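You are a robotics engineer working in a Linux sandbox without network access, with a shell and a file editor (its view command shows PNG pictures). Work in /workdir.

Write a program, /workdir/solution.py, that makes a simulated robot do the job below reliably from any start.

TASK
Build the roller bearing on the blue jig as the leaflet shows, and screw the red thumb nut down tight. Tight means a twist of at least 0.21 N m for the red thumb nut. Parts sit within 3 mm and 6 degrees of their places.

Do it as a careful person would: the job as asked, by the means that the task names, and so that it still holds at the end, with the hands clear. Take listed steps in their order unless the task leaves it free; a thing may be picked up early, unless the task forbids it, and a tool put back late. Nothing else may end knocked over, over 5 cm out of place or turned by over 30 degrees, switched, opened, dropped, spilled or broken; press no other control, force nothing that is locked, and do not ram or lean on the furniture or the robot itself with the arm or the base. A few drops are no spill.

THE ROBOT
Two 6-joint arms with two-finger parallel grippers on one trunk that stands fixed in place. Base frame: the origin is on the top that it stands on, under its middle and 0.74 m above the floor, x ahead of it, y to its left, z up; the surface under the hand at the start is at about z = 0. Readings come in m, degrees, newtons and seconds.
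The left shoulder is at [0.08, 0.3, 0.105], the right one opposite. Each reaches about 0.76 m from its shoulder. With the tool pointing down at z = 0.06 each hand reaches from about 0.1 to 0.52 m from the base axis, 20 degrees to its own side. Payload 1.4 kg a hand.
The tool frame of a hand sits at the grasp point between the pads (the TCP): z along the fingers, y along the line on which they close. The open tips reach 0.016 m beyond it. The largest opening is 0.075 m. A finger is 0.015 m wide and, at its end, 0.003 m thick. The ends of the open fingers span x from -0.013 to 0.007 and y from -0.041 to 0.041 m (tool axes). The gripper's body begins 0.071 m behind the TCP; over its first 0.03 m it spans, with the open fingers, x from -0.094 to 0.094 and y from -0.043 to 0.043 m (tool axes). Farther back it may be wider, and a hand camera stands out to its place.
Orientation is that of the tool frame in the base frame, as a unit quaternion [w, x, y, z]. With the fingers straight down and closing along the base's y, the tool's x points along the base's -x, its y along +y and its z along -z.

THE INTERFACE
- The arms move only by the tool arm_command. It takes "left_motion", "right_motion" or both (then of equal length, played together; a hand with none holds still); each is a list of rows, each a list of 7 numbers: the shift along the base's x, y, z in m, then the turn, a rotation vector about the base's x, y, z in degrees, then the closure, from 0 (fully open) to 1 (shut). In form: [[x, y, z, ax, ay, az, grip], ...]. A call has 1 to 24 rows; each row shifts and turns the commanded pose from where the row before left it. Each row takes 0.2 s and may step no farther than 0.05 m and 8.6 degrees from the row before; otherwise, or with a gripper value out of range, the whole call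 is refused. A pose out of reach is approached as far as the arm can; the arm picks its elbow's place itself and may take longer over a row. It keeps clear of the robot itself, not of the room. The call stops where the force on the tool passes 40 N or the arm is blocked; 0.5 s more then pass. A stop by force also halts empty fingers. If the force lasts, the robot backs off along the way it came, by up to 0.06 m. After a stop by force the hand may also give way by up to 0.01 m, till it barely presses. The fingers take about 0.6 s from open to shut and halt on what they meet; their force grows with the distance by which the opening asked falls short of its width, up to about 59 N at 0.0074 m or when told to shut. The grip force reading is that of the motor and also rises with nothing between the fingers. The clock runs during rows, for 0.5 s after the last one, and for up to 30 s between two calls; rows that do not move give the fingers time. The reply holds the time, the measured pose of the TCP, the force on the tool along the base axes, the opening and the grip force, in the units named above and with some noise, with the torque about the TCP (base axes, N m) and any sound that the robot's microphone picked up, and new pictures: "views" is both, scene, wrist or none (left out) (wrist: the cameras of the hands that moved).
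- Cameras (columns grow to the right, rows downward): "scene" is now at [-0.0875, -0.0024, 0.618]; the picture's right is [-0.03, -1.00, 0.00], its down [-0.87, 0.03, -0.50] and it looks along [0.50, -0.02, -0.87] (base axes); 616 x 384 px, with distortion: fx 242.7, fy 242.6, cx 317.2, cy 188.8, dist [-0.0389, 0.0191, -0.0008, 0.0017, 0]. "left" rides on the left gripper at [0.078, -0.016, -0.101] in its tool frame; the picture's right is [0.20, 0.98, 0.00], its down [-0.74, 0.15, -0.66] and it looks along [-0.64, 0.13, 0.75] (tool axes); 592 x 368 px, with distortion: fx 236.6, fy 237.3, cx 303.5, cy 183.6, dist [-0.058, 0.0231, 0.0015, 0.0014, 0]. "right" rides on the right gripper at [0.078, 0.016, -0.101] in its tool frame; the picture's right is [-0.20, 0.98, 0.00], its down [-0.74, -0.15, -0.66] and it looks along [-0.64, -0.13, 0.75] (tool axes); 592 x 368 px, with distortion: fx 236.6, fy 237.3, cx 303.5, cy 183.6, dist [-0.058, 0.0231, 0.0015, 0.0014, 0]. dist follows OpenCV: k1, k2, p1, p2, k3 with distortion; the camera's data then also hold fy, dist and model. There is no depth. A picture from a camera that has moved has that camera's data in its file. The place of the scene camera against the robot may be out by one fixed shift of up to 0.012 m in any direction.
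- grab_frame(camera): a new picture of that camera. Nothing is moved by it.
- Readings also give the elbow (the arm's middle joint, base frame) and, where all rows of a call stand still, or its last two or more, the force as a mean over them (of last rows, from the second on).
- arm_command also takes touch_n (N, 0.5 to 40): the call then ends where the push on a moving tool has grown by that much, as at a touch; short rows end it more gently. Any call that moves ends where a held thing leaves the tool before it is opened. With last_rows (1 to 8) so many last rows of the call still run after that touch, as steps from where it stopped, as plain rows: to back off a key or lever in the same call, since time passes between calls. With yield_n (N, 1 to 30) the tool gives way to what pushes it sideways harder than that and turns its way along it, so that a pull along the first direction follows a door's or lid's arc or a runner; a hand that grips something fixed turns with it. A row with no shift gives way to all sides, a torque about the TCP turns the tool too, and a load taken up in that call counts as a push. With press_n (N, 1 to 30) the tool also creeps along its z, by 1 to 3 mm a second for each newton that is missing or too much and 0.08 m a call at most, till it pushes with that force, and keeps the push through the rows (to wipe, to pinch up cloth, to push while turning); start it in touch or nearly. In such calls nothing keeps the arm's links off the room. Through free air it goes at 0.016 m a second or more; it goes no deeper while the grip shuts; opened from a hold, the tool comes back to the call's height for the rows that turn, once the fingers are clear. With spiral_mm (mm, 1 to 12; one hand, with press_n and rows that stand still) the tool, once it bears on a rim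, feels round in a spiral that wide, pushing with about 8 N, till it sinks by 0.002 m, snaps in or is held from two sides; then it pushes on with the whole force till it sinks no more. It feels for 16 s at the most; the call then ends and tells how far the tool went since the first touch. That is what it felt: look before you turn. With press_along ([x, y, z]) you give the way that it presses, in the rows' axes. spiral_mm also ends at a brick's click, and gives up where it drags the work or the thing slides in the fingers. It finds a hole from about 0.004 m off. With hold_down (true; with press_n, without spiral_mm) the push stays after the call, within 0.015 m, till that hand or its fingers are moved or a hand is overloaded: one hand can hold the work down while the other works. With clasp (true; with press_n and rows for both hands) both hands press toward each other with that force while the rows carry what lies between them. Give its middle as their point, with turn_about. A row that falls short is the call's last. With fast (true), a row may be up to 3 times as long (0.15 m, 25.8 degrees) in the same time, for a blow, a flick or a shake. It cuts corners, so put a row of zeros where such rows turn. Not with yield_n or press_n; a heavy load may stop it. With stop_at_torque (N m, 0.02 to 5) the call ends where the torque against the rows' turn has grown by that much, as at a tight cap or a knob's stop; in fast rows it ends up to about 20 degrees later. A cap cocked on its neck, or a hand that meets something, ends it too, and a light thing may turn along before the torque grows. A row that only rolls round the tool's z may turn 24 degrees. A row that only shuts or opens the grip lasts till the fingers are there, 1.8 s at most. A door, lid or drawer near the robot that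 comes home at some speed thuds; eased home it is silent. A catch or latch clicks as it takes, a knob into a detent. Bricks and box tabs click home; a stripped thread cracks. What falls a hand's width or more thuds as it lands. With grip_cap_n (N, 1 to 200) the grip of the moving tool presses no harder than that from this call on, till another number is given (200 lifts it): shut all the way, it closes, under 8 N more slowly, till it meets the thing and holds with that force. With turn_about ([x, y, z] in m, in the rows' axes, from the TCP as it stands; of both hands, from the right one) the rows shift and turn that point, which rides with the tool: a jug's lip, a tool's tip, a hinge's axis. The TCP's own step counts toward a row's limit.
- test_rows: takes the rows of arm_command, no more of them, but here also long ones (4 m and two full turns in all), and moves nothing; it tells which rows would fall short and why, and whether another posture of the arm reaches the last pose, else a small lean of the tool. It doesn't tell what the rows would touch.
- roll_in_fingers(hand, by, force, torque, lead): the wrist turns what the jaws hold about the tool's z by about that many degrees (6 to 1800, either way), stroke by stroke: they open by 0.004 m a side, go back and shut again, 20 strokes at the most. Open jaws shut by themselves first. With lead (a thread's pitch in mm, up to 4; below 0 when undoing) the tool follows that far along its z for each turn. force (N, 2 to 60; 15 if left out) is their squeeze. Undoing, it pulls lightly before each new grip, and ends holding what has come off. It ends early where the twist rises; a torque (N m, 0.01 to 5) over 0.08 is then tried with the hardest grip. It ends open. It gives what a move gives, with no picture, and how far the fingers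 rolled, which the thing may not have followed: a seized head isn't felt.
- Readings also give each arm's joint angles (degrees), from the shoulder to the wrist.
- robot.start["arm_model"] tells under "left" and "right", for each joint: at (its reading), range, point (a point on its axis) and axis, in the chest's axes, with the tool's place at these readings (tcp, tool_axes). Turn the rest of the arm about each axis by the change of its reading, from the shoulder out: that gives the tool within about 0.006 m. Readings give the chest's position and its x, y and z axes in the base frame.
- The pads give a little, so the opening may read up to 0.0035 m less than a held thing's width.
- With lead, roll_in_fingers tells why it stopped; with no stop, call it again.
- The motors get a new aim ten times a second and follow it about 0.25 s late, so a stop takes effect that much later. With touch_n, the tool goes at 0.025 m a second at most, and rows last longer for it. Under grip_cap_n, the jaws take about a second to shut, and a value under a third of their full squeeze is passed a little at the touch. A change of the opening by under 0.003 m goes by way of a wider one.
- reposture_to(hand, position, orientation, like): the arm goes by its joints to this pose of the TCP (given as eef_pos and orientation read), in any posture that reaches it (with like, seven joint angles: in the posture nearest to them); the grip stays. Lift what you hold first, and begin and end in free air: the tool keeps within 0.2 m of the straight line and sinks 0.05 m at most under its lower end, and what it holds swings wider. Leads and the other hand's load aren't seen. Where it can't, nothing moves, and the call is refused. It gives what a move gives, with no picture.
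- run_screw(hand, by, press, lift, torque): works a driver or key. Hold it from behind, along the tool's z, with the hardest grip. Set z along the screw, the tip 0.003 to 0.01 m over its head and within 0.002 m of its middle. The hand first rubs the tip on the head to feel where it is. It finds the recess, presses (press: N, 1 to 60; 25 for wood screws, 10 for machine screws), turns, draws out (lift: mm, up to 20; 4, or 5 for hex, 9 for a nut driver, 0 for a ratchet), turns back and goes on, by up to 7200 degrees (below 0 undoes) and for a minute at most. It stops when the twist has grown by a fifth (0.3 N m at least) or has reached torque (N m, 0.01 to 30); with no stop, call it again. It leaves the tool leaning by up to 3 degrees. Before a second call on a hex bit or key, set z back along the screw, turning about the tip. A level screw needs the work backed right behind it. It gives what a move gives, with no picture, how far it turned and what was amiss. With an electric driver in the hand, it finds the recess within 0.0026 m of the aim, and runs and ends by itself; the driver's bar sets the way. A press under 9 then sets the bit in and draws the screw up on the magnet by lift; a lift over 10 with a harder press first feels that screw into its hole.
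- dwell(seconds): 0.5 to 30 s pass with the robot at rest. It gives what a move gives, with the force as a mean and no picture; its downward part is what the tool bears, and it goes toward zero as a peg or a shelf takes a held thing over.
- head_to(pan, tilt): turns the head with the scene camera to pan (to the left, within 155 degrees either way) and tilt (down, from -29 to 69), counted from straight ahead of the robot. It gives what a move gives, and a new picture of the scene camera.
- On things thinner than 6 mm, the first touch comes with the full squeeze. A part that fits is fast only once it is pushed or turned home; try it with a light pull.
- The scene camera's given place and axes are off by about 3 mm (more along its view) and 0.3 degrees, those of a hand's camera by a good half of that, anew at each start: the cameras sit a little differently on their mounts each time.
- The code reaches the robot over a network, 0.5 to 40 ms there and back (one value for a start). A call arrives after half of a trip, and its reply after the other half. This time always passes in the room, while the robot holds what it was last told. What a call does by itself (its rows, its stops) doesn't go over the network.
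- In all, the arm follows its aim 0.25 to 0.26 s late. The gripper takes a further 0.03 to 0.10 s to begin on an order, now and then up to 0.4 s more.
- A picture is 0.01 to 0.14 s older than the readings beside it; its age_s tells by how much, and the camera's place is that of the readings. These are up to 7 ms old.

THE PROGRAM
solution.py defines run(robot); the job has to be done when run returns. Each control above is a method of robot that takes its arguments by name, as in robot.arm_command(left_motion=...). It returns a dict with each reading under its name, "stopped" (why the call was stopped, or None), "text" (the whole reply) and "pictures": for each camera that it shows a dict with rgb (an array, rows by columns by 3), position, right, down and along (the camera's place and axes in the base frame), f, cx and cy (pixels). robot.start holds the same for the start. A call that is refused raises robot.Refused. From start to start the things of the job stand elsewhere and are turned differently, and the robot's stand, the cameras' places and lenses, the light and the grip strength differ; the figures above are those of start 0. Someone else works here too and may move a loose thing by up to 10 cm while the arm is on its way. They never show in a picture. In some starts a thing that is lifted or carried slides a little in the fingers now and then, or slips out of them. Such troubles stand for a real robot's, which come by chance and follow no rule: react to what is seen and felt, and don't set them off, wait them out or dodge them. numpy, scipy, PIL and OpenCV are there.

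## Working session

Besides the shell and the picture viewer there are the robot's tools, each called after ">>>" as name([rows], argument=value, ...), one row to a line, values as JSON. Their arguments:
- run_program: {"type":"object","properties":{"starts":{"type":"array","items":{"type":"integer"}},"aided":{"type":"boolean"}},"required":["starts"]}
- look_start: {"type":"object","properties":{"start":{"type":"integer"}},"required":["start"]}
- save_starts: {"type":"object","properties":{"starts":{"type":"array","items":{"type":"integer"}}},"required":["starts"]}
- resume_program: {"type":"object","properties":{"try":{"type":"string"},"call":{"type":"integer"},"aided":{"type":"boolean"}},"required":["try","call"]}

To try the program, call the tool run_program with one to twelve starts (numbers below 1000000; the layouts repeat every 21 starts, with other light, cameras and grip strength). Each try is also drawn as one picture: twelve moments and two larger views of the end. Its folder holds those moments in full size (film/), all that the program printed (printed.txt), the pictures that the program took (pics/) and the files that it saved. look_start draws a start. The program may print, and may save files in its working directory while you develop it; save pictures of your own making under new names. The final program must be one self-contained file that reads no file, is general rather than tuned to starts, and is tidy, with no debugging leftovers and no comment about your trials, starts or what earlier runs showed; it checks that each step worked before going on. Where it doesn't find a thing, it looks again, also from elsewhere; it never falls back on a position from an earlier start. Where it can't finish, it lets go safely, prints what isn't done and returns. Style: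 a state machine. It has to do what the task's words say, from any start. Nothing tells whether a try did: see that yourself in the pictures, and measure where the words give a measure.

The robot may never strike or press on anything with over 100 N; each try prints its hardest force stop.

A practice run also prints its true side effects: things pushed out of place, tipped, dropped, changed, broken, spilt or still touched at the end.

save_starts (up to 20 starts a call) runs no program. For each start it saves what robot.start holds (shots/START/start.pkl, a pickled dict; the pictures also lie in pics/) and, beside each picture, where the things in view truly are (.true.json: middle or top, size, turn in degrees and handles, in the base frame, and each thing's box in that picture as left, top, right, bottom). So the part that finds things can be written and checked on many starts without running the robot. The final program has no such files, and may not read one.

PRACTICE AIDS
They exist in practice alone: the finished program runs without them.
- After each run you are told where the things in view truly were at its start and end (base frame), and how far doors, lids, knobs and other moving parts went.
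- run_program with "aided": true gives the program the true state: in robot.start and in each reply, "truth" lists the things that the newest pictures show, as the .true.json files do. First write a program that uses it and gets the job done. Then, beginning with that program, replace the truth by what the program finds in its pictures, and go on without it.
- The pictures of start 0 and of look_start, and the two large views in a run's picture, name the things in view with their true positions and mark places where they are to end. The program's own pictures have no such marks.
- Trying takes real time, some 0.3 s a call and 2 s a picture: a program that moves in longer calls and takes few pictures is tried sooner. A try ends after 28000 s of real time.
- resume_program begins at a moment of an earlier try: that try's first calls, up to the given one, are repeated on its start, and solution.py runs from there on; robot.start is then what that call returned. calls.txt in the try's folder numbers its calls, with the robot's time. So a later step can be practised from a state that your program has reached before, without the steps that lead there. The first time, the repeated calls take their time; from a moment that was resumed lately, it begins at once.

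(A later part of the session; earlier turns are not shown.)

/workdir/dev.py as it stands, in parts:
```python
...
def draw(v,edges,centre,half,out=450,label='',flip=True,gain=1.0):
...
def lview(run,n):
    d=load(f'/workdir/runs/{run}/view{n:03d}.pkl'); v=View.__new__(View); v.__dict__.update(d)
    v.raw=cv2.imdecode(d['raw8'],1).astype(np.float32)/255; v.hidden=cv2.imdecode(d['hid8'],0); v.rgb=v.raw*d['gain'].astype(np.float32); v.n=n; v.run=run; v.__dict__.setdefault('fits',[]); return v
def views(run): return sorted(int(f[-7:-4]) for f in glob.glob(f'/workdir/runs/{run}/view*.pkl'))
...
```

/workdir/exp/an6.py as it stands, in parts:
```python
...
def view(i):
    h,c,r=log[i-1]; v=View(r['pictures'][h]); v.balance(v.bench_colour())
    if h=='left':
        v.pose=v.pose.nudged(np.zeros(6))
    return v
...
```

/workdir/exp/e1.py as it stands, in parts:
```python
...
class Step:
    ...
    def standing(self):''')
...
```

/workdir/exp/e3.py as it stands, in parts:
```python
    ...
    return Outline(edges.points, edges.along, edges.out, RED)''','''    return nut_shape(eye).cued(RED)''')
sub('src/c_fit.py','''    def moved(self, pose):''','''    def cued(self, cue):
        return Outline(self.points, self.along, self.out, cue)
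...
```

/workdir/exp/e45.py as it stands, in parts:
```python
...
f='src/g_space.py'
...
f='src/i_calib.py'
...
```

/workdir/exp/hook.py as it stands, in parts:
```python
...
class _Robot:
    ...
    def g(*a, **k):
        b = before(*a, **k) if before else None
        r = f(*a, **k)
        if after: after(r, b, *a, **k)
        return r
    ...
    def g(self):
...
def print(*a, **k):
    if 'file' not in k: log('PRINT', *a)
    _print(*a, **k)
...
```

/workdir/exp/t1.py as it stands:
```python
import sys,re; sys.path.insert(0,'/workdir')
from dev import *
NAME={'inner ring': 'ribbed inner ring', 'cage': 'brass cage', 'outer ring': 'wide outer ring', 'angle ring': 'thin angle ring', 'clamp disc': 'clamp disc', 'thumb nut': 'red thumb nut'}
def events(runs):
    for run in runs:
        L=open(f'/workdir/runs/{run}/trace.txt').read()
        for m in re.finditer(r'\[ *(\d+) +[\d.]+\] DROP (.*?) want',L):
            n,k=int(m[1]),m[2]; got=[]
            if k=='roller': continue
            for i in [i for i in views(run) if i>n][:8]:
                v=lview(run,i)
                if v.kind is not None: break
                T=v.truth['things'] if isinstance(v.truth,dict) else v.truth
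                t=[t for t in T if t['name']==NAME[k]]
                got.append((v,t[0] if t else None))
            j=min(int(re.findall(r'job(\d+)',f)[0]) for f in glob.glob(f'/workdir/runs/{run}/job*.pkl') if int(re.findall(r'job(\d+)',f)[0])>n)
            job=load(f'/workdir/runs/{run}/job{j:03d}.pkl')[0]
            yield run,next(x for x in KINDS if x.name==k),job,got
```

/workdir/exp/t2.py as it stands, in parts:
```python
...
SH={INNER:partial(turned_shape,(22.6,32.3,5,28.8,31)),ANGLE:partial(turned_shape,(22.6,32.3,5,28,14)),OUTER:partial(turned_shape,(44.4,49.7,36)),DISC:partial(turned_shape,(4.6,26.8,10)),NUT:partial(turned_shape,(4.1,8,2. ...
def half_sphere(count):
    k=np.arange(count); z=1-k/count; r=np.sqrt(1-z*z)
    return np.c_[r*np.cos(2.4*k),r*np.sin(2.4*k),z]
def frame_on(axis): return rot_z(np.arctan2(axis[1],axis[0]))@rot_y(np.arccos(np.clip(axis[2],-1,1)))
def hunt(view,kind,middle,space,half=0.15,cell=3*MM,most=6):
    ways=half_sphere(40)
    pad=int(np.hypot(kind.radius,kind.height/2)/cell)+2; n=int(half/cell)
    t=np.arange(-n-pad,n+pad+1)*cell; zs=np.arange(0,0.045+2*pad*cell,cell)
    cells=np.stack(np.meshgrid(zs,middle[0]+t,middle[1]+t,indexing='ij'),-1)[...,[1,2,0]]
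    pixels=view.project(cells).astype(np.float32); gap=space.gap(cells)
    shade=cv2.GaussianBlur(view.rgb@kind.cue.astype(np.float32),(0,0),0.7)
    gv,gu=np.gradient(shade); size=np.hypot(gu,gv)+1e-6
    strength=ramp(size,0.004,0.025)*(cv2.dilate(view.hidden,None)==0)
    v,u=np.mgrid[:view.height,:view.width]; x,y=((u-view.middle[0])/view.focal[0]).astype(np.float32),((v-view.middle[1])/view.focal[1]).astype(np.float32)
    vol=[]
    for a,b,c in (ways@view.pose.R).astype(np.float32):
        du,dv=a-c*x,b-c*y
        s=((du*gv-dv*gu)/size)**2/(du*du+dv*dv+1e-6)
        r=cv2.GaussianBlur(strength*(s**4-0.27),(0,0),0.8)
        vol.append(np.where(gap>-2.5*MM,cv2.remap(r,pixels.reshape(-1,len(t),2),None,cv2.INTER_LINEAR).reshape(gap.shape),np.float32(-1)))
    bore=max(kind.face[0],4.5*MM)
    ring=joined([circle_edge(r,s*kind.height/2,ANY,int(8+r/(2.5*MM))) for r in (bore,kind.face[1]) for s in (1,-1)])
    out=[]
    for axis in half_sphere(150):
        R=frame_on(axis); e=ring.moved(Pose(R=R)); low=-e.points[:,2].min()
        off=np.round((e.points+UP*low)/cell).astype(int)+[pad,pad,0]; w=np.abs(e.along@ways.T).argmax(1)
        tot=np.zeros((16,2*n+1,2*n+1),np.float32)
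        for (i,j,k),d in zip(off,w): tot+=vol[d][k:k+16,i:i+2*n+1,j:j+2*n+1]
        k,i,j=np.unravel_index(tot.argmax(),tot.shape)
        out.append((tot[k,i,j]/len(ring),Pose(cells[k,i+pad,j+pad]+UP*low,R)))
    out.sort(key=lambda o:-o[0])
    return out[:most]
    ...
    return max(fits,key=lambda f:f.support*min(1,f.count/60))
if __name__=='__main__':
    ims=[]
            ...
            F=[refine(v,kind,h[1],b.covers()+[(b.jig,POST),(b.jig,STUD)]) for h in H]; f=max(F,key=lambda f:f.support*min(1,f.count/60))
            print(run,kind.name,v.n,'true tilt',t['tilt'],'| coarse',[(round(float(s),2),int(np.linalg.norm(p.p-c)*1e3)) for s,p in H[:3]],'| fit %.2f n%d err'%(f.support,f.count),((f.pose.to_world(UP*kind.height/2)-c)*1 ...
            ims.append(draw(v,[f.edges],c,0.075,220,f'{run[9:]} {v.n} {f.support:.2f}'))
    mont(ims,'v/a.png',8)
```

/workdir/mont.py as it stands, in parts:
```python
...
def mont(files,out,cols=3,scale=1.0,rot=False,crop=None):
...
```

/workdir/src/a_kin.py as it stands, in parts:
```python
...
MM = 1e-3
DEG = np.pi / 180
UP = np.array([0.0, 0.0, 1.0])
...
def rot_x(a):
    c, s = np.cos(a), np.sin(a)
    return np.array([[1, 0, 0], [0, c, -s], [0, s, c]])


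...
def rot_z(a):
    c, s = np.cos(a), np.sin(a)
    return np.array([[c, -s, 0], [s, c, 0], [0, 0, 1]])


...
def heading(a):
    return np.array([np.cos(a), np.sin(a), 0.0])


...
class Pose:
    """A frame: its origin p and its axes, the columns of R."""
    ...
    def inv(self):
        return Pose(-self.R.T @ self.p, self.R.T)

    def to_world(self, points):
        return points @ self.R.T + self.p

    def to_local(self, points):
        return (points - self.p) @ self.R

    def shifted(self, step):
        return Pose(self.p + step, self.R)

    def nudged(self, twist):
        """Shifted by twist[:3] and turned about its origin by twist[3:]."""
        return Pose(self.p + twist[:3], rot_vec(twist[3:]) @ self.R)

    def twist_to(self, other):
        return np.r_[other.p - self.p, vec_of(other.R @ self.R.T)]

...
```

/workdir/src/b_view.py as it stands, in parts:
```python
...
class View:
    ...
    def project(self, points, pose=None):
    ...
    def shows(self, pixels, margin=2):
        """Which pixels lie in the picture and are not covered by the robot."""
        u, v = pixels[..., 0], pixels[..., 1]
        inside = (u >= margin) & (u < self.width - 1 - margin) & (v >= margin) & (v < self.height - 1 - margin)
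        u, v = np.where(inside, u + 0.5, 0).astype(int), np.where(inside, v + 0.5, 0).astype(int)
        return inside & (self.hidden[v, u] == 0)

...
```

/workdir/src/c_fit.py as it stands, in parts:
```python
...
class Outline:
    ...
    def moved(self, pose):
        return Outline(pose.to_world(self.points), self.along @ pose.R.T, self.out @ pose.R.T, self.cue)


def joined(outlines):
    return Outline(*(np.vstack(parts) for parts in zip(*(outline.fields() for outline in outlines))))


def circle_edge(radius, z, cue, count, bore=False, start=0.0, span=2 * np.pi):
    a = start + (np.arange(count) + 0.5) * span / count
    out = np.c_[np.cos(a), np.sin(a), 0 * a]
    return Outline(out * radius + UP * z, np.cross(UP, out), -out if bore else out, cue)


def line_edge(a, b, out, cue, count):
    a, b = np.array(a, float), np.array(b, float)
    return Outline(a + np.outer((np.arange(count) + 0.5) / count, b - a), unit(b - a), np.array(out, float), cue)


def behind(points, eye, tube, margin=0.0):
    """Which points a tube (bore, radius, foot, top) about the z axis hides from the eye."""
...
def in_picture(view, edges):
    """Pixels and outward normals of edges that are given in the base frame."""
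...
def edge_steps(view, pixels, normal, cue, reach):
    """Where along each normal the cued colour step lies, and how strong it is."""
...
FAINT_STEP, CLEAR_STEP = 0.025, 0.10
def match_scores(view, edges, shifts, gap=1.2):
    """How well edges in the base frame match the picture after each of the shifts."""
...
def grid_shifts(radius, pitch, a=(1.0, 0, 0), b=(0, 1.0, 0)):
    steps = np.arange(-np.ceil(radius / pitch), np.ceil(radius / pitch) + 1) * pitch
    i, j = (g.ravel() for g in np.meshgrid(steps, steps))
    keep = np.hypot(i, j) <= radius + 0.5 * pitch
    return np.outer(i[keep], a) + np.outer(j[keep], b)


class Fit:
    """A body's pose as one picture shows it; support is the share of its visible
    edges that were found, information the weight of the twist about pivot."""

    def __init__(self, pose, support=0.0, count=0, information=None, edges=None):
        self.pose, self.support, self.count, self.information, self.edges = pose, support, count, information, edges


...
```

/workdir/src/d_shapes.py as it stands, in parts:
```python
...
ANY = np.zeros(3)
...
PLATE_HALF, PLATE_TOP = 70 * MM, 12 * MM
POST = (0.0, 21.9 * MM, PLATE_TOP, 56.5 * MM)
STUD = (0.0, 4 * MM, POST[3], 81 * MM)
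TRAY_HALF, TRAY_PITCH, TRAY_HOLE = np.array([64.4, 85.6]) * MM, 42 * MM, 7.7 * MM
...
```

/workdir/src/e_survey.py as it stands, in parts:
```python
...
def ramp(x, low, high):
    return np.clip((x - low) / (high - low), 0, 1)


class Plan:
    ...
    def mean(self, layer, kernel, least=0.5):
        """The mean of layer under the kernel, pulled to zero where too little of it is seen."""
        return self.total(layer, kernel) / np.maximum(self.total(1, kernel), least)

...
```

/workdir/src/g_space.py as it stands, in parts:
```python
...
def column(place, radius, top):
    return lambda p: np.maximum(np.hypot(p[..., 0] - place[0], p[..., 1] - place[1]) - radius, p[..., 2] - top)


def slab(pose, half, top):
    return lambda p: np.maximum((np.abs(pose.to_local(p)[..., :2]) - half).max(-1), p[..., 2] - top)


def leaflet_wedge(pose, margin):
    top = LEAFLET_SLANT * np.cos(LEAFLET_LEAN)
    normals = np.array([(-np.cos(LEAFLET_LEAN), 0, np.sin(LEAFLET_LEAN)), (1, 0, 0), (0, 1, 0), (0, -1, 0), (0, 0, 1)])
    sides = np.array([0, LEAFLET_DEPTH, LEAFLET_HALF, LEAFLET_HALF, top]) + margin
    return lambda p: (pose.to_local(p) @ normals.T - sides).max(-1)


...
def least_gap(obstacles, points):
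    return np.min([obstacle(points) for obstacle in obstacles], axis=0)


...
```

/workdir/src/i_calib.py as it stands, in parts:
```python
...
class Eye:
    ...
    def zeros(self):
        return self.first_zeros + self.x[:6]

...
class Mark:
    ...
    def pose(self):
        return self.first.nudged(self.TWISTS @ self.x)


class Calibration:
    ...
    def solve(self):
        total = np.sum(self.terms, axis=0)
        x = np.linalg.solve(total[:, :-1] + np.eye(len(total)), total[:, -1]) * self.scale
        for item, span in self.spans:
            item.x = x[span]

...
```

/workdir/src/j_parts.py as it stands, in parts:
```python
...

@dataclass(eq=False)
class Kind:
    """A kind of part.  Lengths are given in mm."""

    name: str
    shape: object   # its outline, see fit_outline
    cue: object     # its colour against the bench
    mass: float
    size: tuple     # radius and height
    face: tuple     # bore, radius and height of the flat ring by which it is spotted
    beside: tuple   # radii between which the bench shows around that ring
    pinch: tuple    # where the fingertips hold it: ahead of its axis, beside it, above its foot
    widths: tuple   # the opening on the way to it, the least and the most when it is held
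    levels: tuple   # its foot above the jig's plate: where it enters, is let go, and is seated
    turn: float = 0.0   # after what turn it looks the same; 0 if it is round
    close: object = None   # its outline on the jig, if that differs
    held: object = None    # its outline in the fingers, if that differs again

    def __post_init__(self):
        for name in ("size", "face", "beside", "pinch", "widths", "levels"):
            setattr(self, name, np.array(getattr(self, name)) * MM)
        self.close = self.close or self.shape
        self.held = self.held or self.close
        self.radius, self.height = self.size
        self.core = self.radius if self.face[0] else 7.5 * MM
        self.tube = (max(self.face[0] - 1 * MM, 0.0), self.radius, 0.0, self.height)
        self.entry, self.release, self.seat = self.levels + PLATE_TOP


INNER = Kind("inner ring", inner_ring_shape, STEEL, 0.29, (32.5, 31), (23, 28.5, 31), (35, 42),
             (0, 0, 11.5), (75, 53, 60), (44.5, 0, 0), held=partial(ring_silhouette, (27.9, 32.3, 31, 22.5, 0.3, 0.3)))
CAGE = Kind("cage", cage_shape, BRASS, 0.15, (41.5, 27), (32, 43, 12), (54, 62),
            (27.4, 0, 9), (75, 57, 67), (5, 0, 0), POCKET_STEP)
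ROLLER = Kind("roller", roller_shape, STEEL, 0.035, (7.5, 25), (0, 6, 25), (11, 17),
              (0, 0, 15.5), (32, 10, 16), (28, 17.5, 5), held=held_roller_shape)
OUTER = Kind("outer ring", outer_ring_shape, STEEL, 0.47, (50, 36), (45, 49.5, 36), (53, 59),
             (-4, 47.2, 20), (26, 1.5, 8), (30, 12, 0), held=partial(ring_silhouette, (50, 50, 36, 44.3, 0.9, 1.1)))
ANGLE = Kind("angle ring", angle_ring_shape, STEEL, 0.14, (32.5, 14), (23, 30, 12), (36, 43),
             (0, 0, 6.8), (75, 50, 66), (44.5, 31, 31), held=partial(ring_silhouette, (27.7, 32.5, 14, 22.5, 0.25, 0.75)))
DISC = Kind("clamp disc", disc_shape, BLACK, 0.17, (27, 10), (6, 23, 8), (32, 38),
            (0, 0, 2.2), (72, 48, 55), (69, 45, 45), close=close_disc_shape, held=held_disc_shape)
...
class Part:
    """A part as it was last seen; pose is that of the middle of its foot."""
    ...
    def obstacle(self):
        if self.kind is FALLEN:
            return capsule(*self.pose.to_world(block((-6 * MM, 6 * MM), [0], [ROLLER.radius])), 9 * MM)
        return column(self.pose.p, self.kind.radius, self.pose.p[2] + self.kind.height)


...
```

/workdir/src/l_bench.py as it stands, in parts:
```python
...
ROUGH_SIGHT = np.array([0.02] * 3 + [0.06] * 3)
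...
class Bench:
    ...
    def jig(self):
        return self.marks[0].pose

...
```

View /workdir/v/a.png

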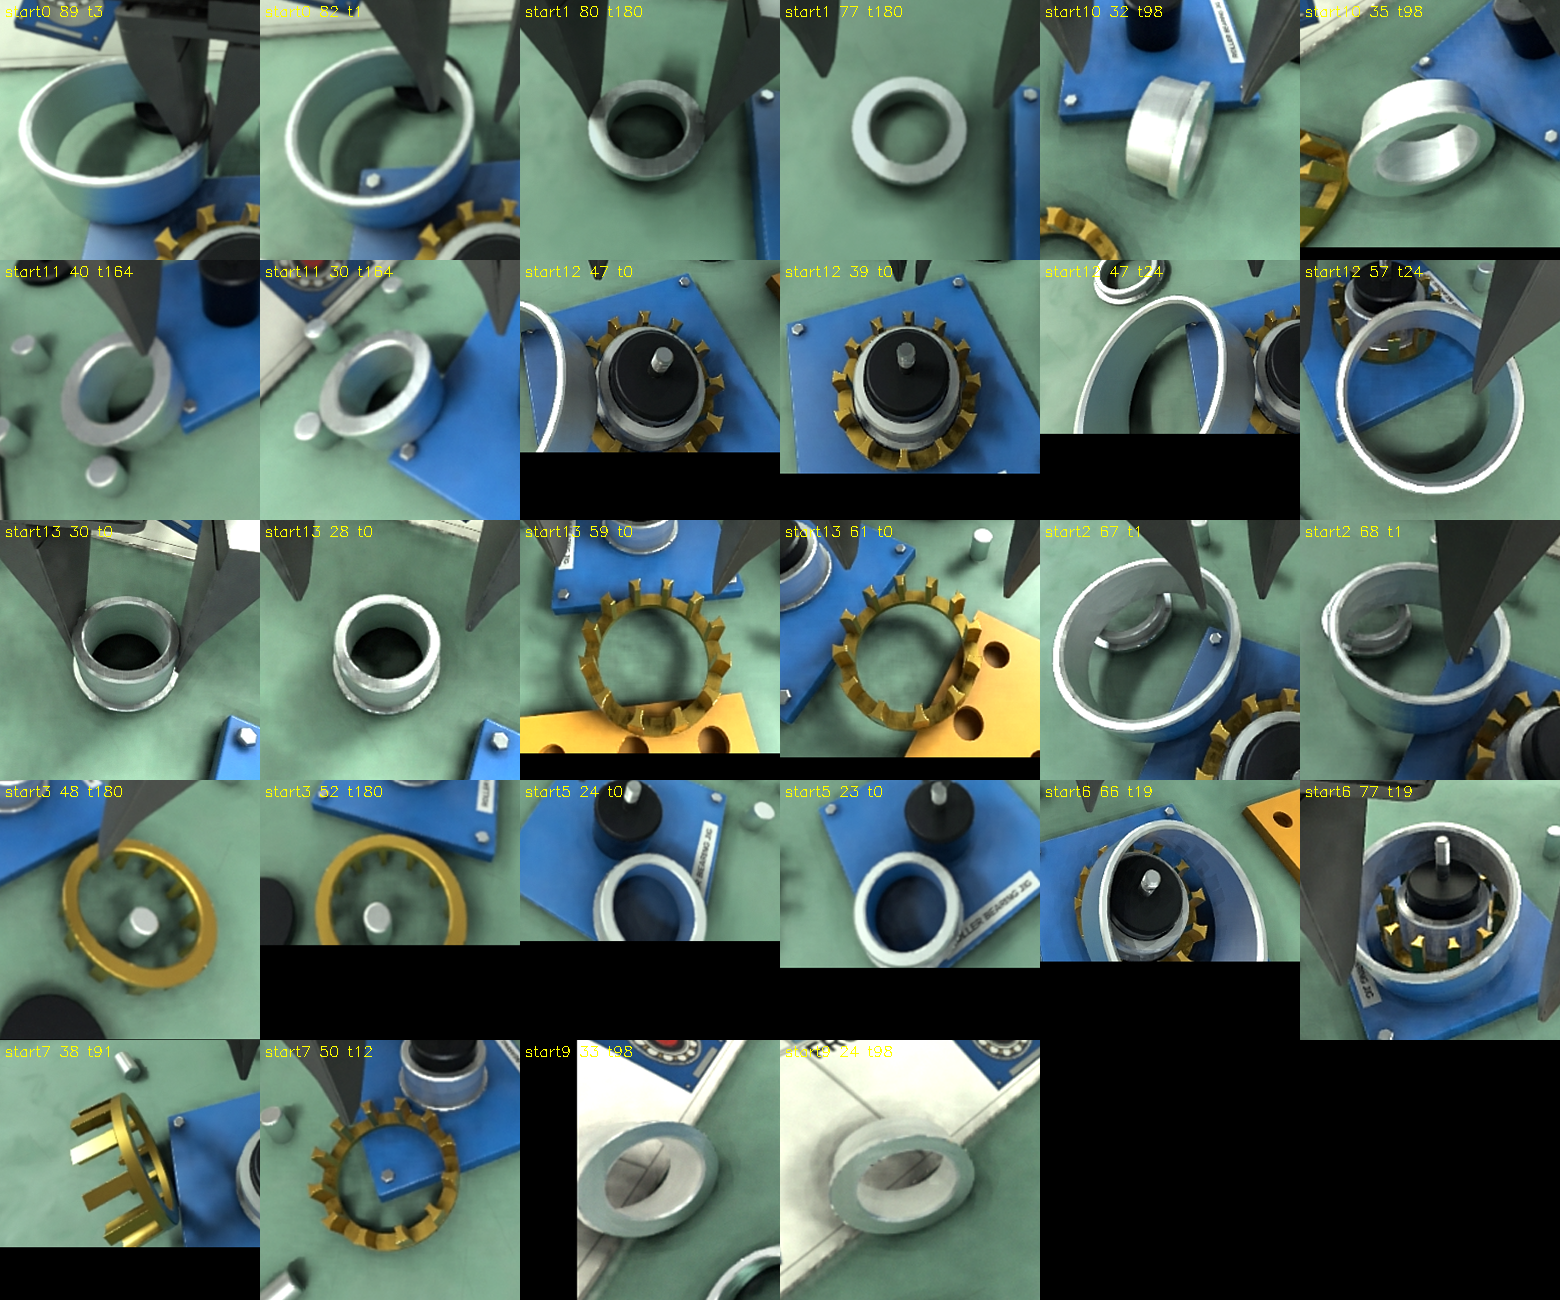

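```bash
cd /workdir && ls runs/041_start1 | tr '\n' ' ' | cut -c1-1500; echo; sed -i 's|j=min(int(re.findall(r.job(\\d+).,f)\[0\]) for f in glob.glob(f./workdir/runs/{run}/job\*.pkl.) if .*|j=min((int(re.findall(r"job(\\d+)",f)[0]) for f in glob.glob(f"/workdir/runs/{run}/job*.pkl")),key=lambda j:abs(j-n-1))|' exp/t1.py && grep -n "j=min" exp/t1.py && time python3 exp/t2.py $(ls runs | grep ^041) 2>&1 | tail -62
```

```text
calls.txt film.png follow.pkl job015.pkl job016.pkl job019.pkl job021.pkl job024.pkl job026.pkl job027.pkl job028.pkl job031.pkl job033.pkl job035.pkl job036.pkl job037.pkl job038.pkl job044.pkl job046.pkl job049.pkl job051.pkl job058.pkl job059.pkl job061.pkl job063.pkl job068.pkl job072.pkl job074.pkl job075.pkl job077.pkl job080.pkl job081.pkl job084.pkl job086.pkl job088.pkl job089.pkl job092.pkl job100.pkl job108.pkl job110.pkl job117.pkl printed.txt solution.py trace.txt view016.pkl view019.pkl view020.pkl view021.pkl view027.pkl view028.pkl view031.pkl view032.pkl view033.pkl view037.pkl view038.pkl view044.pkl view045.pkl view046.pkl view049.pkl view052.pkl view053.pkl view056.pkl view059.pkl view061.pkl view065.pkl view066.pkl view074.pkl view075.pkl view077.pkl view080.pkl view081.pkl view082.pkl view086.pkl view088.pkl view089.pkl view090.pkl view094.pkl view096.pkl view097.pkl view098.pkl view102.pkl view104.pkl view105.pkl view106.pkl view111.pkl view112.pkl view115.pkl view118.pkl view121.pkl view125.pkl view135.pkl view137.pkl view138.pkl view144.pkl view146.pkl view148.pkl view150.pkl view157.pkl view162.pkl view166.pkl view167.pkl view170.pkl view173.pkl view176.pkl view179.pkl view180.pkl view181.pkl view182.pkl view183.pkl view184.pkl view185.pkl view186.pkl 

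16:            j=min((int(re.findall(r"job(\d+)",f)[0]) for f in glob.glob(f"/workdir/runs/{run}/job*.pkl")),key=lambda j:abs(j-n-1))
041_start0 outer ring 68 true tilt 1 | coarse [(0.31, 2), (0.26, 27), (0.26, 23)] | fit 0.64 n124 err [ 1.  1. -1.] tilt 1 2.3s 0.4s
041_start0 outer ring 69 true tilt 1 | coarse [(0.36, 17), (0.3, 17), (0.29, 2)] | fit 0.72 n142 err [ 1.  1. -1.] tilt 1 2.2s 0.3s
041_start0 outer ring 73 true tilt 1 | coarse [(0.29, 17), (0.29, 18), (0.27, 2)] | fit 0.73 n134 err [ 1.  1. -1.] tilt 1 2.0s 0.3s
041_start0 outer ring 79 true tilt 1 | coarse [(0.29, 16), (0.28, 17), (0.28, 2)] | fit 0.76 n139 err [ 1.  2. -0.] tilt 179 1.8s 0.3s
041_start0 outer ring 80 true tilt 1 | coarse [(0.27, 2), (0.26, 32), (0.22, 24)] | fit 0.69 n129 err [ -5. -16.  25.] tilt 31 1.8s 0.3s
041_start1 angle ring 65 true tilt 180 | coarse [(0.37, 11), (0.36, 17), (0.35, 19)] | fit 0.87 n112 err [1. 1. 0.] tilt 179 1.1s 0.3s
041_start1 angle ring 74 true tilt 180 | coarse [(0.34, 13), (0.31, 31), (0.3, 8)] | fit 0.83 n109 err [ 2.  1. -0.] tilt 179 1.2s 0.3s
041_start1 angle ring 75 true tilt 180 | coarse [(0.35, 10), (0.34, 6), (0.33, 6)] | fit 0.91 n104 err [1. 1. 1.] tilt 179 1.2s 0.3s
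041_start1 angle ring 77 true tilt 180 | coarse [(0.37, 21), (0.36, 17), (0.35, 12)] | fit 0.82 n98 err [ 1.  1. -1.] tilt 179 1.3s 0.3s
041_start10 inner ring 22 true tilt 98 | coarse [(0.36, 148), (0.3, 148), (0.29, 140)] | fit 0.67 n93 err [136.  -5.  26.] tilt 140 1.3s 0.2s
041_start10 inner ring 32 true tilt 98 | coarse [(0.27, 173), (0.26, 154), (0.23, 13)] | fit 0.85 n122 err [154.  20.  23.] tilt 51 1.6s 0.2s
041_start10 inner ring 33 true tilt 98 | coarse [(0.21, 126), (0.2, 104), (0.18, 130)] | fit 0.74 n118 err [-86. -93.  -1.] tilt 120 1.5s 0.2s
041_start11 inner ring 29 true tilt 164 | coarse [(0.28, 145), (0.28, 16), (0.26, 19)] | fit 0.68 n117 err [ 65. 134.  13.] tilt 43 1.4s 0.2s
041_start11 inner ring 30 true tilt 164 | coarse [(0.29, 73), (0.27, 183), (0.26, 46)] | fit 0.65 n84 err [24. 64. 25.] tilt 49 1.2s 0.2s
041_start11 inner ring 38 true tilt 164 | coarse [(0.31, 205), (0.26, 33), (0.25, 81)] | fit 0.77 n103 err [ 29. -14.  10.] tilt 151 1.3s 0.2s
041_start11 inner ring 39 true tilt 164 | coarse [(0.27, 140), (0.27, 157), (0.26, 24)] | fit 0.75 n118 err [-154.  -40.   24.] tilt 65 1.4s 0.2s
041_start11 inner ring 40 true tilt 164 | coarse [(0.25, 8), (0.23, 12), (0.22, 13)] | fit 0.48 n54 err [4. 2. 7.] tilt 149 1.4s 0.2s
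041_start12 cage 39 true tilt 0 | coarse [(0.21, 114), (0.21, 76), (0.21, 151)] | fit 0.37 n142 err [   9. -142.   41.] tilt 115 1.5s 3.2s
041_start12 cage 46 true tilt 0 | coarse [(0.22, 150), (0.21, 78), (0.21, 120)] | fit 0.35 n140 err [  12. -143.   34.] tilt 114 1.6s 3.1s
041_start12 cage 47 true tilt 0 | coarse [(0.2, 117), (0.17, 77), (0.17, 160)] | fit 0.35 n112 err [-12. -55.  55.] tilt 132 1.6s 3.1s
041_start12 outer ring 46 true tilt 24 | coarse [(0.28, 16), (0.27, 36), (0.27, 14)] | fit 0.46 n99 err [14. 10. -2.] tilt 8 1.9s 0.3s
041_start12 outer ring 47 true tilt 24 | coarse [(0.2, 23), (0.19, 24), (0.18, 150)] | fit 0.80 n148 err [148.  30.  34.] tilt 40 1.8s 0.3s
041_start12 outer ring 55 true tilt 24 | coarse [(0.17, 34), (0.16, 23), (0.14, 42)] | fit 0.71 n101 err [ 5.  1. -0.] tilt 23 1.7s 0.3s
041_start12 outer ring 56 true tilt 24 | coarse [(0.26, 18), (0.24, 18), (0.23, 20)] | fit 0.55 n92 err [13.  7. 16.] tilt 27 1.7s 0.3s
041_start12 outer ring 57 true tilt 24 | coarse [(0.33, 7), (0.32, 8), (0.29, 9)] | fit 0.88 n165 err [4. 1. 0.] tilt 23 1.7s 0.3s
041_start13 inner ring 23 true tilt 0 | coarse [(0.37, 105), (0.32, 109), (0.31, 22)] | fit 0.83 n141 err [-1.  3. -2.] tilt 1 1.3s 0.2s
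041_start13 inner ring 28 true tilt 0 | coarse [(0.33, 14), (0.32, 20), (0.32, 11)] | fit 0.62 n99 err [-5.  1. 12.] tilt 35 1.2s 0.2s
041_start13 inner ring 30 true tilt 0 | coarse [(0.18, 159), (0.17, 15), (0.17, 17)] | fit 0.78 n56 err [ 67. -94.  47.] tilt 139 1.3s 0.2s
041_start13 cage 47 true tilt 90 | coarse [(0.24, 31), (0.23, 71), (0.23, 81)] | fit 0.37 n141 err [ 60. -47.  18.] tilt 114 1.7s 3.2s
041_start2 outer ring 58 true tilt 1 | coarse [(0.28, 11), (0.25, 23), (0.25, 137)] | fit 0.98 n139 err [130.  31.  33.] tilt 40 2.1s 0.3s
041_start2 outer ring 59 true tilt 1 | coarse [(0.3, 22), (0.29, 8), (0.27, 22)] | fit 0.70 n141 err [ 2. 11. -0.] tilt 2 2.0s 0.3s
041_start2 outer ring 67 true tilt 1 | coarse [(0.27, 24), (0.26, 11), (0.24, 11)] | fit 0.84 n160 err [ 1. 11. -0.] tilt 2 1.9s 0.3s
041_start2 outer ring 68 true tilt 1 | coarse [(0.23, 20), (0.21, 20), (0.2, 8)] | fit 0.74 n130 err [ 3. 10. -1.] tilt 3 2.0s 0.3s
041_start3 cage 47 true tilt 180 | coarse [(0.39, 190), (0.29, 132), (0.24, 201)] | fit 0.40 n117 err [11.  2. 14.] tilt 3 1.7s 3.3s
041_start3 cage 48 true tilt 180 | coarse [(0.3, 21), (0.28, 32), (0.28, 9)] | fit 0.61 n169 err [-3. -2.  6.] tilt 163 1.9s 3.2s
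041_start3 cage 49 true tilt 180 | coarse [(0.3, 1), (0.29, 21), (0.27, 10)] | fit 0.84 n261 err [1. 1. 0.] tilt 179 1.7s 3.5s
041_start5 inner ring 23 true tilt 0 | coarse [(0.41, 11), (0.4, 3), (0.38, 2)] | fit 0.89 n120 err [ 2.  0. -2.] tilt 1 1.5s 0.2s
041_start5 inner ring 32 true tilt 0 | coarse [(0.26, 18), (0.25, 172), (0.24, 12)] | fit 0.65 n106 err [ -92. -142.   43.] tilt 114 1.2s 0.2s
041_start5 inner ring 33 true tilt 0 | coarse [(0.25, 108), (0.25, 9), (0.23, 22)] | fit 0.80 n90 err [ 0.  0. -1.] tilt 1 1.3s 0.2s
041_start5 inner ring 34 true tilt 0 | coarse [(0.27, 18), (0.26, 9), (0.25, 18)] | fit 0.66 n95 err [-6.  3.  7.] tilt 5 1.3s 0.2s
041_start6 outer ring 65 true tilt 19 | coarse [(0.24, 7), (0.24, 6), (0.24, 26)] | fit 0.92 n144 err [ 0.  1. -1.] tilt 18 2.1s 0.3s
041_start6 outer ring 66 true tilt 19 | coarse [(0.19, 173), (0.18, 26), (0.18, 19)] | fit 0.71 n104 err [156.  87.  -4.] tilt 40 2.0s 0.3s
041_start6 outer ring 74 true tilt 19 | coarse [(0.15, 86), (0.13, 58), (0.13, 89)] | fit 0.53 n66 err [-38.  27.  30.] tilt 45 2.0s 0.3s
041_start6 outer ring 75 true tilt 19 | coarse [(0.18, 88), (0.16, 161), (0.15, 42)] | fit 0.67 n124 err [158.  31.  18.] tilt 51 2.0s 0.3s
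041_start6 outer ring 76 true tilt 19 | coarse [(0.2, 29), (0.19, 25), (0.18, 26)] | fit 0.63 n108 err [-5.  3.  4.] tilt 18 2.0s 0.3s
041_start7 cage 37 true tilt 91 | coarse [(0.24, 171), (0.22, 143), (0.21, 16)] | fit 0.41 n146 err [ -9. -16.   5.] tilt 73 1.5s 3.4s
041_start7 cage 38 true tilt 91 | coarse [(0.2, 147), (0.18, 159), (0.18, 202)] | fit 0.32 n125 err [137.  53.  22.] tilt 41 2.0s 3.4s
041_start7 cage 46 true tilt 91 | coarse [(0.23, 157), (0.16, 111), (0.14, 44)] | fit 0.45 n74 err [ 54. -18.   3.] tilt 144 1.9s 3.4s
041_start7 cage 48 true tilt 91 | coarse [(0.18, 10), (0.17, 54), (0.16, 108)] | fit 0.51 n160 err [-1. -2. 13.] tilt 94 1.9s 3.4s
041_start9 inner ring 24 true tilt 98 | coarse [(0.3, 265), (0.25, 245), (0.24, 115)] | fit 0.67 n105 err [-239.  -45.   15.] tilt 108 1.5s 0.2s
041_start9 inner ring 33 true tilt 98 | coarse [(0.27, 100), (0.27, 234), (0.25, 22)] | fit 0.75 n126 err [  12. -153.   39.] tilt 113 1.4s 0.2s
real	2m12.919s
user	2m5.692s
sys	0m11.075s
```

```bash
cd /workdir && cat ed.py && cat > exp/e60.py <<'E'
from ed import *
s=open('src/c_fit.py').read(); i=s.index('class Fit:')
s=s[:i]+'''@dataclass(eq=False)
class Fit:
    """A body's pose as pictures show it; support is the share of its visible
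    edges that were found, information the weight of the twist about pivot."""

    pose: Pose
    support: float = 0.0
    count: int = 0
    information: np.ndarray = None


def outline_in(view, shape, body, covers):
    """The edges of a body, in the base frame, that none of the covers, each (pose, tube), hides from a view."""
    edges = shape(body.to_local(view.pose.p)).moved(body)
    for frame, tube in covers:
        edges = edges[~behind(frame.to_local(edges.points), frame.to_local(view.pose.p), tube, 1.5 * MM)]
    return edges


def measure_edges(view, edges, reach):
    """The edge points that a view shows, how many pixels off and how strong each is, and how a shift moves it; or None."""
    edges = edges[view.shows(view.project(edges.points))]
    if len(edges) < 6:
        return None
    pixels, normal = in_picture(view, edges)
    pull = np.stack([((view.project(edges.points + 1e-5 * e) - pixels) * normal).sum(1) / 1e-5 for e in np.eye(3)], 1)
    return (edges.points, *edge_steps(view, pixels, normal, edges.cue, reach), pull)


def fit_outline(view, shape, pose, spread, search=0.0, pivot=None, covers=(), reaches=(3, 2, 1.5, 1.5), slack=0.0, others=()):
    """Fit shape (eye -> Outline, in the body's frame) to a view and maybe others, starting at pose.

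    spread holds the doubt about that pose (shift, then turn about pivot, in the
    base frame, or a matrix whose columns are the doubtful twists); search is
    how far to look sideways first; slack is how far an edge may seem to lie
    from its place, as a chamfer does.
    """
    pivot = Pose(pose.p if pivot is None else pivot)
    spread = np.diag(spread) if np.ndim(spread) == 1 else spread
    edges, shift = outline_in(view, shape, pose, covers), np.zeros(3)
    if search and len(edges) >= 6:
        pixel = np.linalg.norm(edges.points.mean(0) - view.pose.p) / view.focal[0]
        shifts = grid_shifts(search, max(pixel, search / 25))
        scores = match_scores(view, edges[::1 + len(edges) // 150], shifts)
        shift = shifts[np.argmax(scores - 0.1 * (shifts ** 2).sum(1) / search ** 2)]
    x = np.linalg.lstsq(spread, np.r_[shift, 0, 0, 0], rcond=1e-6)[0]
    for reach in reaches:
        body = pivot.nudged(spread @ x) @ pivot.inv() @ pose
        measured = list(filter(None, (measure_edges(each, outline_in(each, shape, body, covers), reach) for each in (view, *others))))
        if not measured:
            return Fit(pose)
        points, offset, strength, pull = map(np.concatenate, zip(*measured))
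        trust = np.clip((strength - FAINT_STEP) / (CLEAR_STEP - FAINT_STEP), 0, 1)
        slope = np.c_[pull, np.cross(points - pivot.p - (spread @ x)[:3], pull)]
        jacobian, step = slope @ spread, np.zeros(len(x))
        noise = 0.25 * np.sqrt(max(1.0, len(points) / 30))
        for width in (reach, reach / 2, 0.5, 0.4):
            weight = trust / (1 + ((offset - jacobian @ step) / width) ** 2) / noise ** 2
            step = np.linalg.solve(jacobian.T @ (weight[:, None] * jacobian) + np.eye(len(x)),
                                   jacobian.T @ (weight * offset) - x)
        x = x + step
    found = (strength > FAINT_STEP) & (np.abs(offset - jacobian @ step) < np.maximum(0.8, slack * np.linalg.norm(pull, axis=1)))
    return Fit(pivot.nudged(spread @ x) @ pivot.inv() @ pose, float(found.mean()), int(found.sum()),
               slope.T @ (weight[:, None] * slope))
'''
open('src/c_fit.py','w').write(s)
E
grep -n "prior=\|\.edges\|fit_outline(" src/*.py | cut -c1-190
```

```text
def sub(f,a,b,n=1):
    f='/workdir/'+(f if '.' in f else 'src/'+f+'.py'); s=open(f).read(); assert a in s,(f,a); open(f,'w').write(s.replace(a,b) if n==0 else s.replace(a,b,n))
def block(f,a,b,new):
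    """replace from the start of a up to (not including) the next b; b=None: to the end"""
    f='/workdir/'+(f if '.' in f else 'src/'+f+'.py'); s=open(f).read(); i=s.index(a); j=len(s) if b is None else s.index(b,i+len(a)); open(f,'w').write(s[:i]+new+s[j:])
src/c_fit.py:114:        self.pose, self.support, self.count, self.information, self.edges = pose, support, count, information, edges
src/c_fit.py:117:def fit_outline(view, shape, pose, spread, search=0.0, prior=None, pivot=None, covers=(), reaches=(3, 2, 1.5, 1.5), slack=0.0):
src/e_survey.py:69:        fit = fit_outline(view, shape, Pose(place + shift, rot_z(yaw)), ON_BENCH, reaches=(2, 1.5, 1.5))
src/e_survey.py:116:    return upright(fit_outline(view, leaflet_shape, best[1], ON_BENCH * [2, 2, 1, 1, 1, 1], search=0.03).pose)
src/j_parts.py:90:    return fit_outline(view, kind.shape, pose, spread, search, reaches=(2.5, 2, 2), slack=1.1 * MM)
src/k_hand.py:75:        fit = fit_outline(view, lambda eye: fingers, Pose(), MOUNT_DOUBT, pivot=view.pose.p, reaches=(6, 4, 2.5, 1.5, 1.5))
src/k_hand.py:92:            fit = fit_outline(view, kind.held, self.part_pose.shifted(-UP * (slide or 0) * MM), np.kron(np.eye(2), tool.R) * doubt,
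src/l_bench.py:113:            fit = (fit_outline(view, mark.shape, mark.pose, ROUGH_SIGHT, 0.025, covers=near, reaches=(8, 5, 3, 2, 1.5, 1.5)) if rough
src/l_bench.py:114:                   else fit_outline(view, mark.shape, mark.pose, FINE_SIGHT, covers=near, reaches=(4, 2, 1.5, 1.5)))
src/l_bench.py:159:            fit = fit_outline(view, shape, self.jig @ part.pose, spread, covers=covers, reaches=(4, 2.5, 1.5, 1.5))
src/l_bench.py:168:        fit = fit_outline(view, kind.close, pose, spread, covers=covers, reaches=(4, 2.5, 1.5, 1.5), slack=0.7 * MM)
```

```bash
cd /workdir && python3 -c "exec(open('exp/e60.py').read())" && python3 - <<'E'
from dev import *
new=fit_outline
G=dict(globals()); exec(open('bak/src_i/c_fit.py').read(),G); old=G['fit_outline']
for n in views('040_start142')[:40:5]:
    v=lview('040_start142',n)
    a,b=(f(v,jig_shape,v.jig.shifted(np.array([3,2,0])*MM),ROUGH_SIGHT,0.025,reaches=(8,5,3,2,1.5)) for f in (new,old))
    print(n,a.support,b.support,np.abs(a.pose.twist_to(b.pose)).max())
E
cat > exp/t3.py <<'E'
exec(open('/workdir/exp/t2.py').read().split('def hunt')[0])
def edge_votes(view,cue,cells,ways):
    pixels=view.project(cells.reshape(-1,cells.shape[2],3)).astype(np.float32)
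    gv,gu=np.gradient(cv2.GaussianBlur(view.rgb@cue.astype(np.float32),(0,0),0.7)); size=np.hypot(gu,gv)+1e-6
    strength=ramp(size,0.003,0.02)*(cv2.dilate(view.hidden,None)==0)
    v,u=np.mgrid[:view.height,:view.width]; x,y=((u-view.middle[0])/view.focal[0]).astype(np.float32),((v-view.middle[1])/view.focal[1]).astype(np.float32)
    vol=[]
    for a,b,c in (ways@view.pose.R).astype(np.float32):
        du,dv=a-c*x,b-c*y
        s=((du*gv-dv*gu)/size)**2/(du*du+dv*dv+1e-6)
        vol.append(cv2.remap(cv2.GaussianBlur(strength*(s**4-0.27),(0,0),0.8),pixels,None,cv2.INTER_LINEAR))
    return np.reshape(vol,(-1,*cells.shape[:3]))
def hunt(views,kind,middle,things,half=0.15,cell=3*MM,most=8):
    ways=half_sphere(40)
    pad=int(np.hypot(kind.radius,kind.height/2)/cell)+2; n=int(half/cell)
    t=np.arange(-n-pad,n+pad+1)*cell; zs=np.arange(16+2*pad)*cell
    cells=np.stack(np.meshgrid(zs,middle[0]+t,middle[1]+t,indexing='ij'),-1)[...,[1,2,0]]
    gap=least_gap(things,cells)
    vol=sum(edge_votes(v,kind.cue,cells,ways) for v in views)/len(views)
    vol[:,gap<1.5*MM]=0; vol[:,gap<-3*MM]=-0.5
    out=[]
    for axis in half_sphere(150):
      for flip in (0,np.pi) if kind not in (OUTER,DISC) else (0,):
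        P=Pose(R=frame_on(axis)@rot_x(flip))@Pose(-UP*kind.height/2)
        sh=SH[kind] if kind is not CAGE else partial(turned_shape,(33.2,41.5,5))
        e=joined([sh(P.to_local(v.pose.p-middle)) for v in views]).moved(P)
        if kind is CAGE: e=e+circle_edge(41*MM,26*MM,ANY,60).moved(P)+joined([line_edge(heading(a)*38*MM+UP*8*MM,heading(a)*38*MM+UP*26*MM,UP,ANY,4) for a in np.arange(0,6.28,0.11)]).moved(P)
        e=e[np.linspace(0,len(e)-1,90).astype(int)]
        low=kind.radius*np.hypot(*axis[:2])+kind.height/2*axis[2]
        off=np.round((e.points+UP*low)/cell).astype(int)+[pad,pad,0]; w=np.abs(e.along@ways.T).argmax(1)
        tot=np.zeros((16,2*n+1,2*n+1),np.float32)
        for (i,j,k),d in zip(off,w): tot+=vol[d,k:k+16,i:i+2*n+1,j:j+2*n+1]
        k,i,j=np.unravel_index(tot.argmax(),tot.shape)
        out.append((tot[k,i,j]/len(e),P.shifted(cells[k,i+pad,j+pad]+UP*low)))
    out.sort(key=lambda o:-o[0])
    return out[:most]
def refine(views,kind,P,covers):
    poses=[P@Pose(R=rot_z(a)) for a in np.arange(0,kind.turn+0.01,10.1*DEG)]
    fits=[fit_outline(views[0],SH[kind],pose,np.kron(np.eye(2),pose.R)*np.r_[[5*MM]*3,0.2,0.2,0.1 if kind.turn else 1e-4],pivot=P.to_world(UP*kind.height/2),covers=covers,reaches=(4,3,2,2),slack=0.8*MM,others=views[1:]) for pose in poses]
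    return max(fits,key=lambda f:f.support*min(1,f.count/150))
if __name__=='__main__':
    ims=[]
    for run,kind,job,got in events(sys.argv[1:]):
        b=job.bench
        got=[(v,t) for v,t in got if t is not None and v.shows(v.project(np.array(t['centre'])[None]),10).all()]
        for k in range(0,len(got)-2,2):
            V=[g[0] for g in got[k:k+3]]; t=got[k+2][1]
            t0=time.time(); c=np.array(t['centre']); jig=b.jig.p
            things=[leaflet_wedge(b.leaflet,0)]+[slab(m.pose,h,PLATE_TOP) for m,h in zip(b.marks,(PLATE_HALF,TRAY_HALF))]+[column(jig,u[1],u[3]) for u in (POST,STUD)]+[Part(p.kind,q).obstacle() for p,q in b.standing() if p.kind is not kind and not (p in b.built and p.kind is ROLLER)]
            H=hunt(V,kind,(c+jig)/2*[1,1,0],things); t1=time.time()
            cov=[(q,p.kind.tube) for p,q in b.standing() if p.kind is not kind and p.kind is not ROLLER]+[(b.jig,POST),(b.jig,STUD)]
            F=[refine(V,kind,h[1],cov) for h in H]; f=max(F,key=lambda f:f.support*min(1,f.count/150))
            mid=lambda p:p.to_world(UP*kind.height/2)
            print(run,kind.name,V[0].n,'true tilt',t['tilt'],'| coarse',[(round(float(s),2),int(np.linalg.norm(mid(p)-c)*1e3)) for s,p in H[:3]],'| fit %.2f n%d err'%(f.support,f.count),((mid(f.pose)-c)*1e3).round(),'tilt %.0f'%(f.pose.tilt/DEG),'%.1fs %.1fs'%(t1-t0,time.time()-t1),flush=True)
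            ims+=[draw(v,[outline_in(v,SH[kind],f.pose,cov)],c,0.075,200,f'{run[9:]} {v.n} {f.support:.2f}') for v in V[1:]]
    mont(ims,'v/a.png',8)
E
time python3 exp/t3.py $(ls runs | grep ^041)
```

```text
16 0.9090909090909091 0.9090909090909091 1.4940975409592386e-14
25 0.9322033898305084 0.9322033898305084 3.5492919961659313e-13
46 0.8739495798319328 0.8739495798319328 4.0001482348674e-14
58 0.9310344827586207 0.9310344827586207 1.1064431038161793e-14
81 0.8907563025210085 0.8907563025210085 3.583740513692989e-15
100 0.8023255813953488 0.8023255813953488 9.774049511557428e-14
112 0.8285714285714286 0.8285714285714286 1.753231294627222e-14
125 0.7064220183486238 0.7064220183486238 3.190491716565305e-13
041_start0 outer ring 68 true tilt 1 | coarse [(0.4, 2), (0.29, 4), (0.27, 6)] | fit 0.73 n427 err [ 1.  1. -1.] tilt 1 2.7s 0.2s
041_start0 outer ring 73 true tilt 1 | coarse [(0.34, 2), (0.28, 2), (0.22, 8)] | fit 0.65 n370 err [1. 1. 0.] tilt 1 2.4s 0.2s
041_start0 outer ring 80 true tilt 3 | coarse [(0.25, 4), (0.2, 5), (0.17, 8)] | fit 0.57 n291 err [-5.  2. -2.] tilt 1 2.4s 0.2s
041_start1 angle ring 65 true tilt 180 | coarse [(0.46, 1), (0.36, 4), (0.34, 5)] | fit 0.84 n315 err [1. 1. 0.] tilt 179 3.2s 0.3s
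041_start1 angle ring 75 true tilt 180 | coarse [(0.41, 1), (0.36, 4), (0.3, 6)] | fit 0.82 n281 err [1. 1. 1.] tilt 179 3.1s 0.2s
041_start10 inner ring 22 true tilt 98 | coarse [(0.2, 3), (0.15, 139), (0.14, 9)] | fit 0.79 n278 err [-1.  1.  0.] tilt 98 3.3s 0.2s
041_start10 inner ring 33 true tilt 98 | coarse [(0.14, 133), (0.13, 3), (0.12, 112)] | fit 0.74 n225 err [-1.  1.  0.] tilt 99 3.3s 0.2s
041_start11 inner ring 29 true tilt 164 | coarse [(0.26, 3), (0.25, 7), (0.22, 102)] | fit 0.64 n263 err [-0.  1.  1.] tilt 163 3.1s 0.3s
041_start11 inner ring 38 true tilt 164 | coarse [(0.23, 3), (0.19, 4), (0.18, 9)] | fit 0.67 n262 err [ 1.  1. -1.] tilt 164 3.2s 0.2s
041_start11 inner ring 40 true tilt 164 | coarse [(0.25, 4), (0.2, 3), (0.19, 6)] | fit 0.71 n257 err [ 1.  1. -1.] tilt 165 3.5s 0.2s
041_start12 cage 39 true tilt 0 | coarse [(0.2, 149), (0.19, 114), (0.17, 118)] | fit 0.32 n352 err [  22. -147.   24.] tilt 114 3.7s 2.5s
041_start12 cage 47 true tilt 0 | coarse [(0.12, 107), (0.1, 80), (0.1, 100)] | fit 0.26 n169 err [-58.  64.  34.] tilt 86 4.0s 2.2s
041_start12 outer ring 46 true tilt 24 | coarse [(0.25, 3), (0.19, 7), (0.18, 6)] | fit 0.69 n333 err [4. 1. 0.] tilt 26 2.4s 0.2s
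041_start12 outer ring 55 true tilt 24 | coarse [(0.24, 4), (0.21, 7), (0.2, 6)] | fit 0.79 n381 err [4. 1. 0.] tilt 23 2.4s 0.2s
041_start12 outer ring 57 true tilt 24 | coarse [(0.23, 3), (0.19, 7), (0.17, 7)] | fit 0.77 n322 err [ 3.  0. -0.] tilt 26 2.4s 0.2s
041_start13 inner ring 23 true tilt 0 | coarse [(0.29, 3), (0.25, 3), (0.23, 12)] | fit 0.83 n374 err [-0.  2. -1.] tilt 1 3.2s 0.2s
041_start13 cage 47 true tilt 0 | coarse [(0.12, 2), (0.12, 3), (0.1, 51)] | fit 0.51 n475 err [ 2.  0. -0.] tilt 1 3.7s 2.4s
041_start2 outer ring 58 true tilt 1 | coarse [(0.33, 8), (0.29, 11), (0.26, 12)] | fit 0.71 n422 err [ 2. 11. -0.] tilt 2 2.7s 0.3s
041_start2 outer ring 67 true tilt 1 | coarse [(0.23, 11), (0.21, 9), (0.18, 11)] | fit 0.79 n373 err [ 1. 10.  0.] tilt 2 2.6s 0.2s
041_start3 cage 47 true tilt 180 | coarse [(0.34, 1), (0.3, 21), (0.28, 22)] | fit 0.82 n743 err [1. 1. 0.] tilt 179 4.0s 2.5s
041_start3 cage 49 true tilt 180 | coarse [(0.33, 1), (0.28, 21), (0.27, 23)] | fit 0.75 n604 err [ 1.  1. -0.] tilt 180 4.2s 2.4s
041_start5 inner ring 23 true tilt 0 | coarse [(0.26, 2), (0.24, 4), (0.23, 0)] | fit 0.84 n319 err [ 1.  0. -1.] tilt 0 3.9s 0.3s
041_start5 inner ring 32 true tilt 0 | coarse [(0.25, 4), (0.21, 2), (0.21, 3)] | fit 0.76 n312 err [ 0.  1. -0.] tilt 0 3.6s 0.2s
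041_start5 inner ring 34 true tilt 0 | coarse [(0.22, 2), (0.21, 5), (0.2, 2)] | fit 0.74 n289 err [ 0.  1. -0.] tilt 0 3.5s 0.2s
041_start6 outer ring 65 true tilt 19 | coarse [(0.21, 2), (0.2, 0), (0.17, 4)] | fit 0.86 n327 err [ 0.  1. -1.] tilt 18 2.8s 0.2s
041_start6 outer ring 74 true tilt 19 | coarse [(0.19, 0), (0.17, 3), (0.14, 6)] | fit 0.69 n307 err [-0.  1.  0.] tilt 20 3.0s 0.3s
041_start6 outer ring 76 true tilt 19 | coarse [(0.18, 0), (0.17, 3), (0.15, 5)] | fit 0.78 n322 err [ 1.  0. -1.] tilt 19 3.1s 0.3s
041_start7 cage 37 true tilt 91 | coarse [(0.15, 8), (0.13, 139), (0.13, 201)] | fit 0.40 n328 err [ 5.  3. -1.] tilt 90 4.2s 2.7s
041_start7 cage 46 true tilt 12 | coarse [(0.11, 142), (0.11, 37), (0.11, 168)] | fit 0.24 n158 err [10. 15. 45.] tilt 45 4.3s 2.5s
041_start9 inner ring 24 true tilt 98 | coarse [(0.23, 269), (0.2, 5), (0.19, 92)] | fit 0.73 n245 err [2. 2. 0.] tilt 99 3.4s 0.2s
real	2m2.054s
user	1m56.018s
sys	0m10.739s
```

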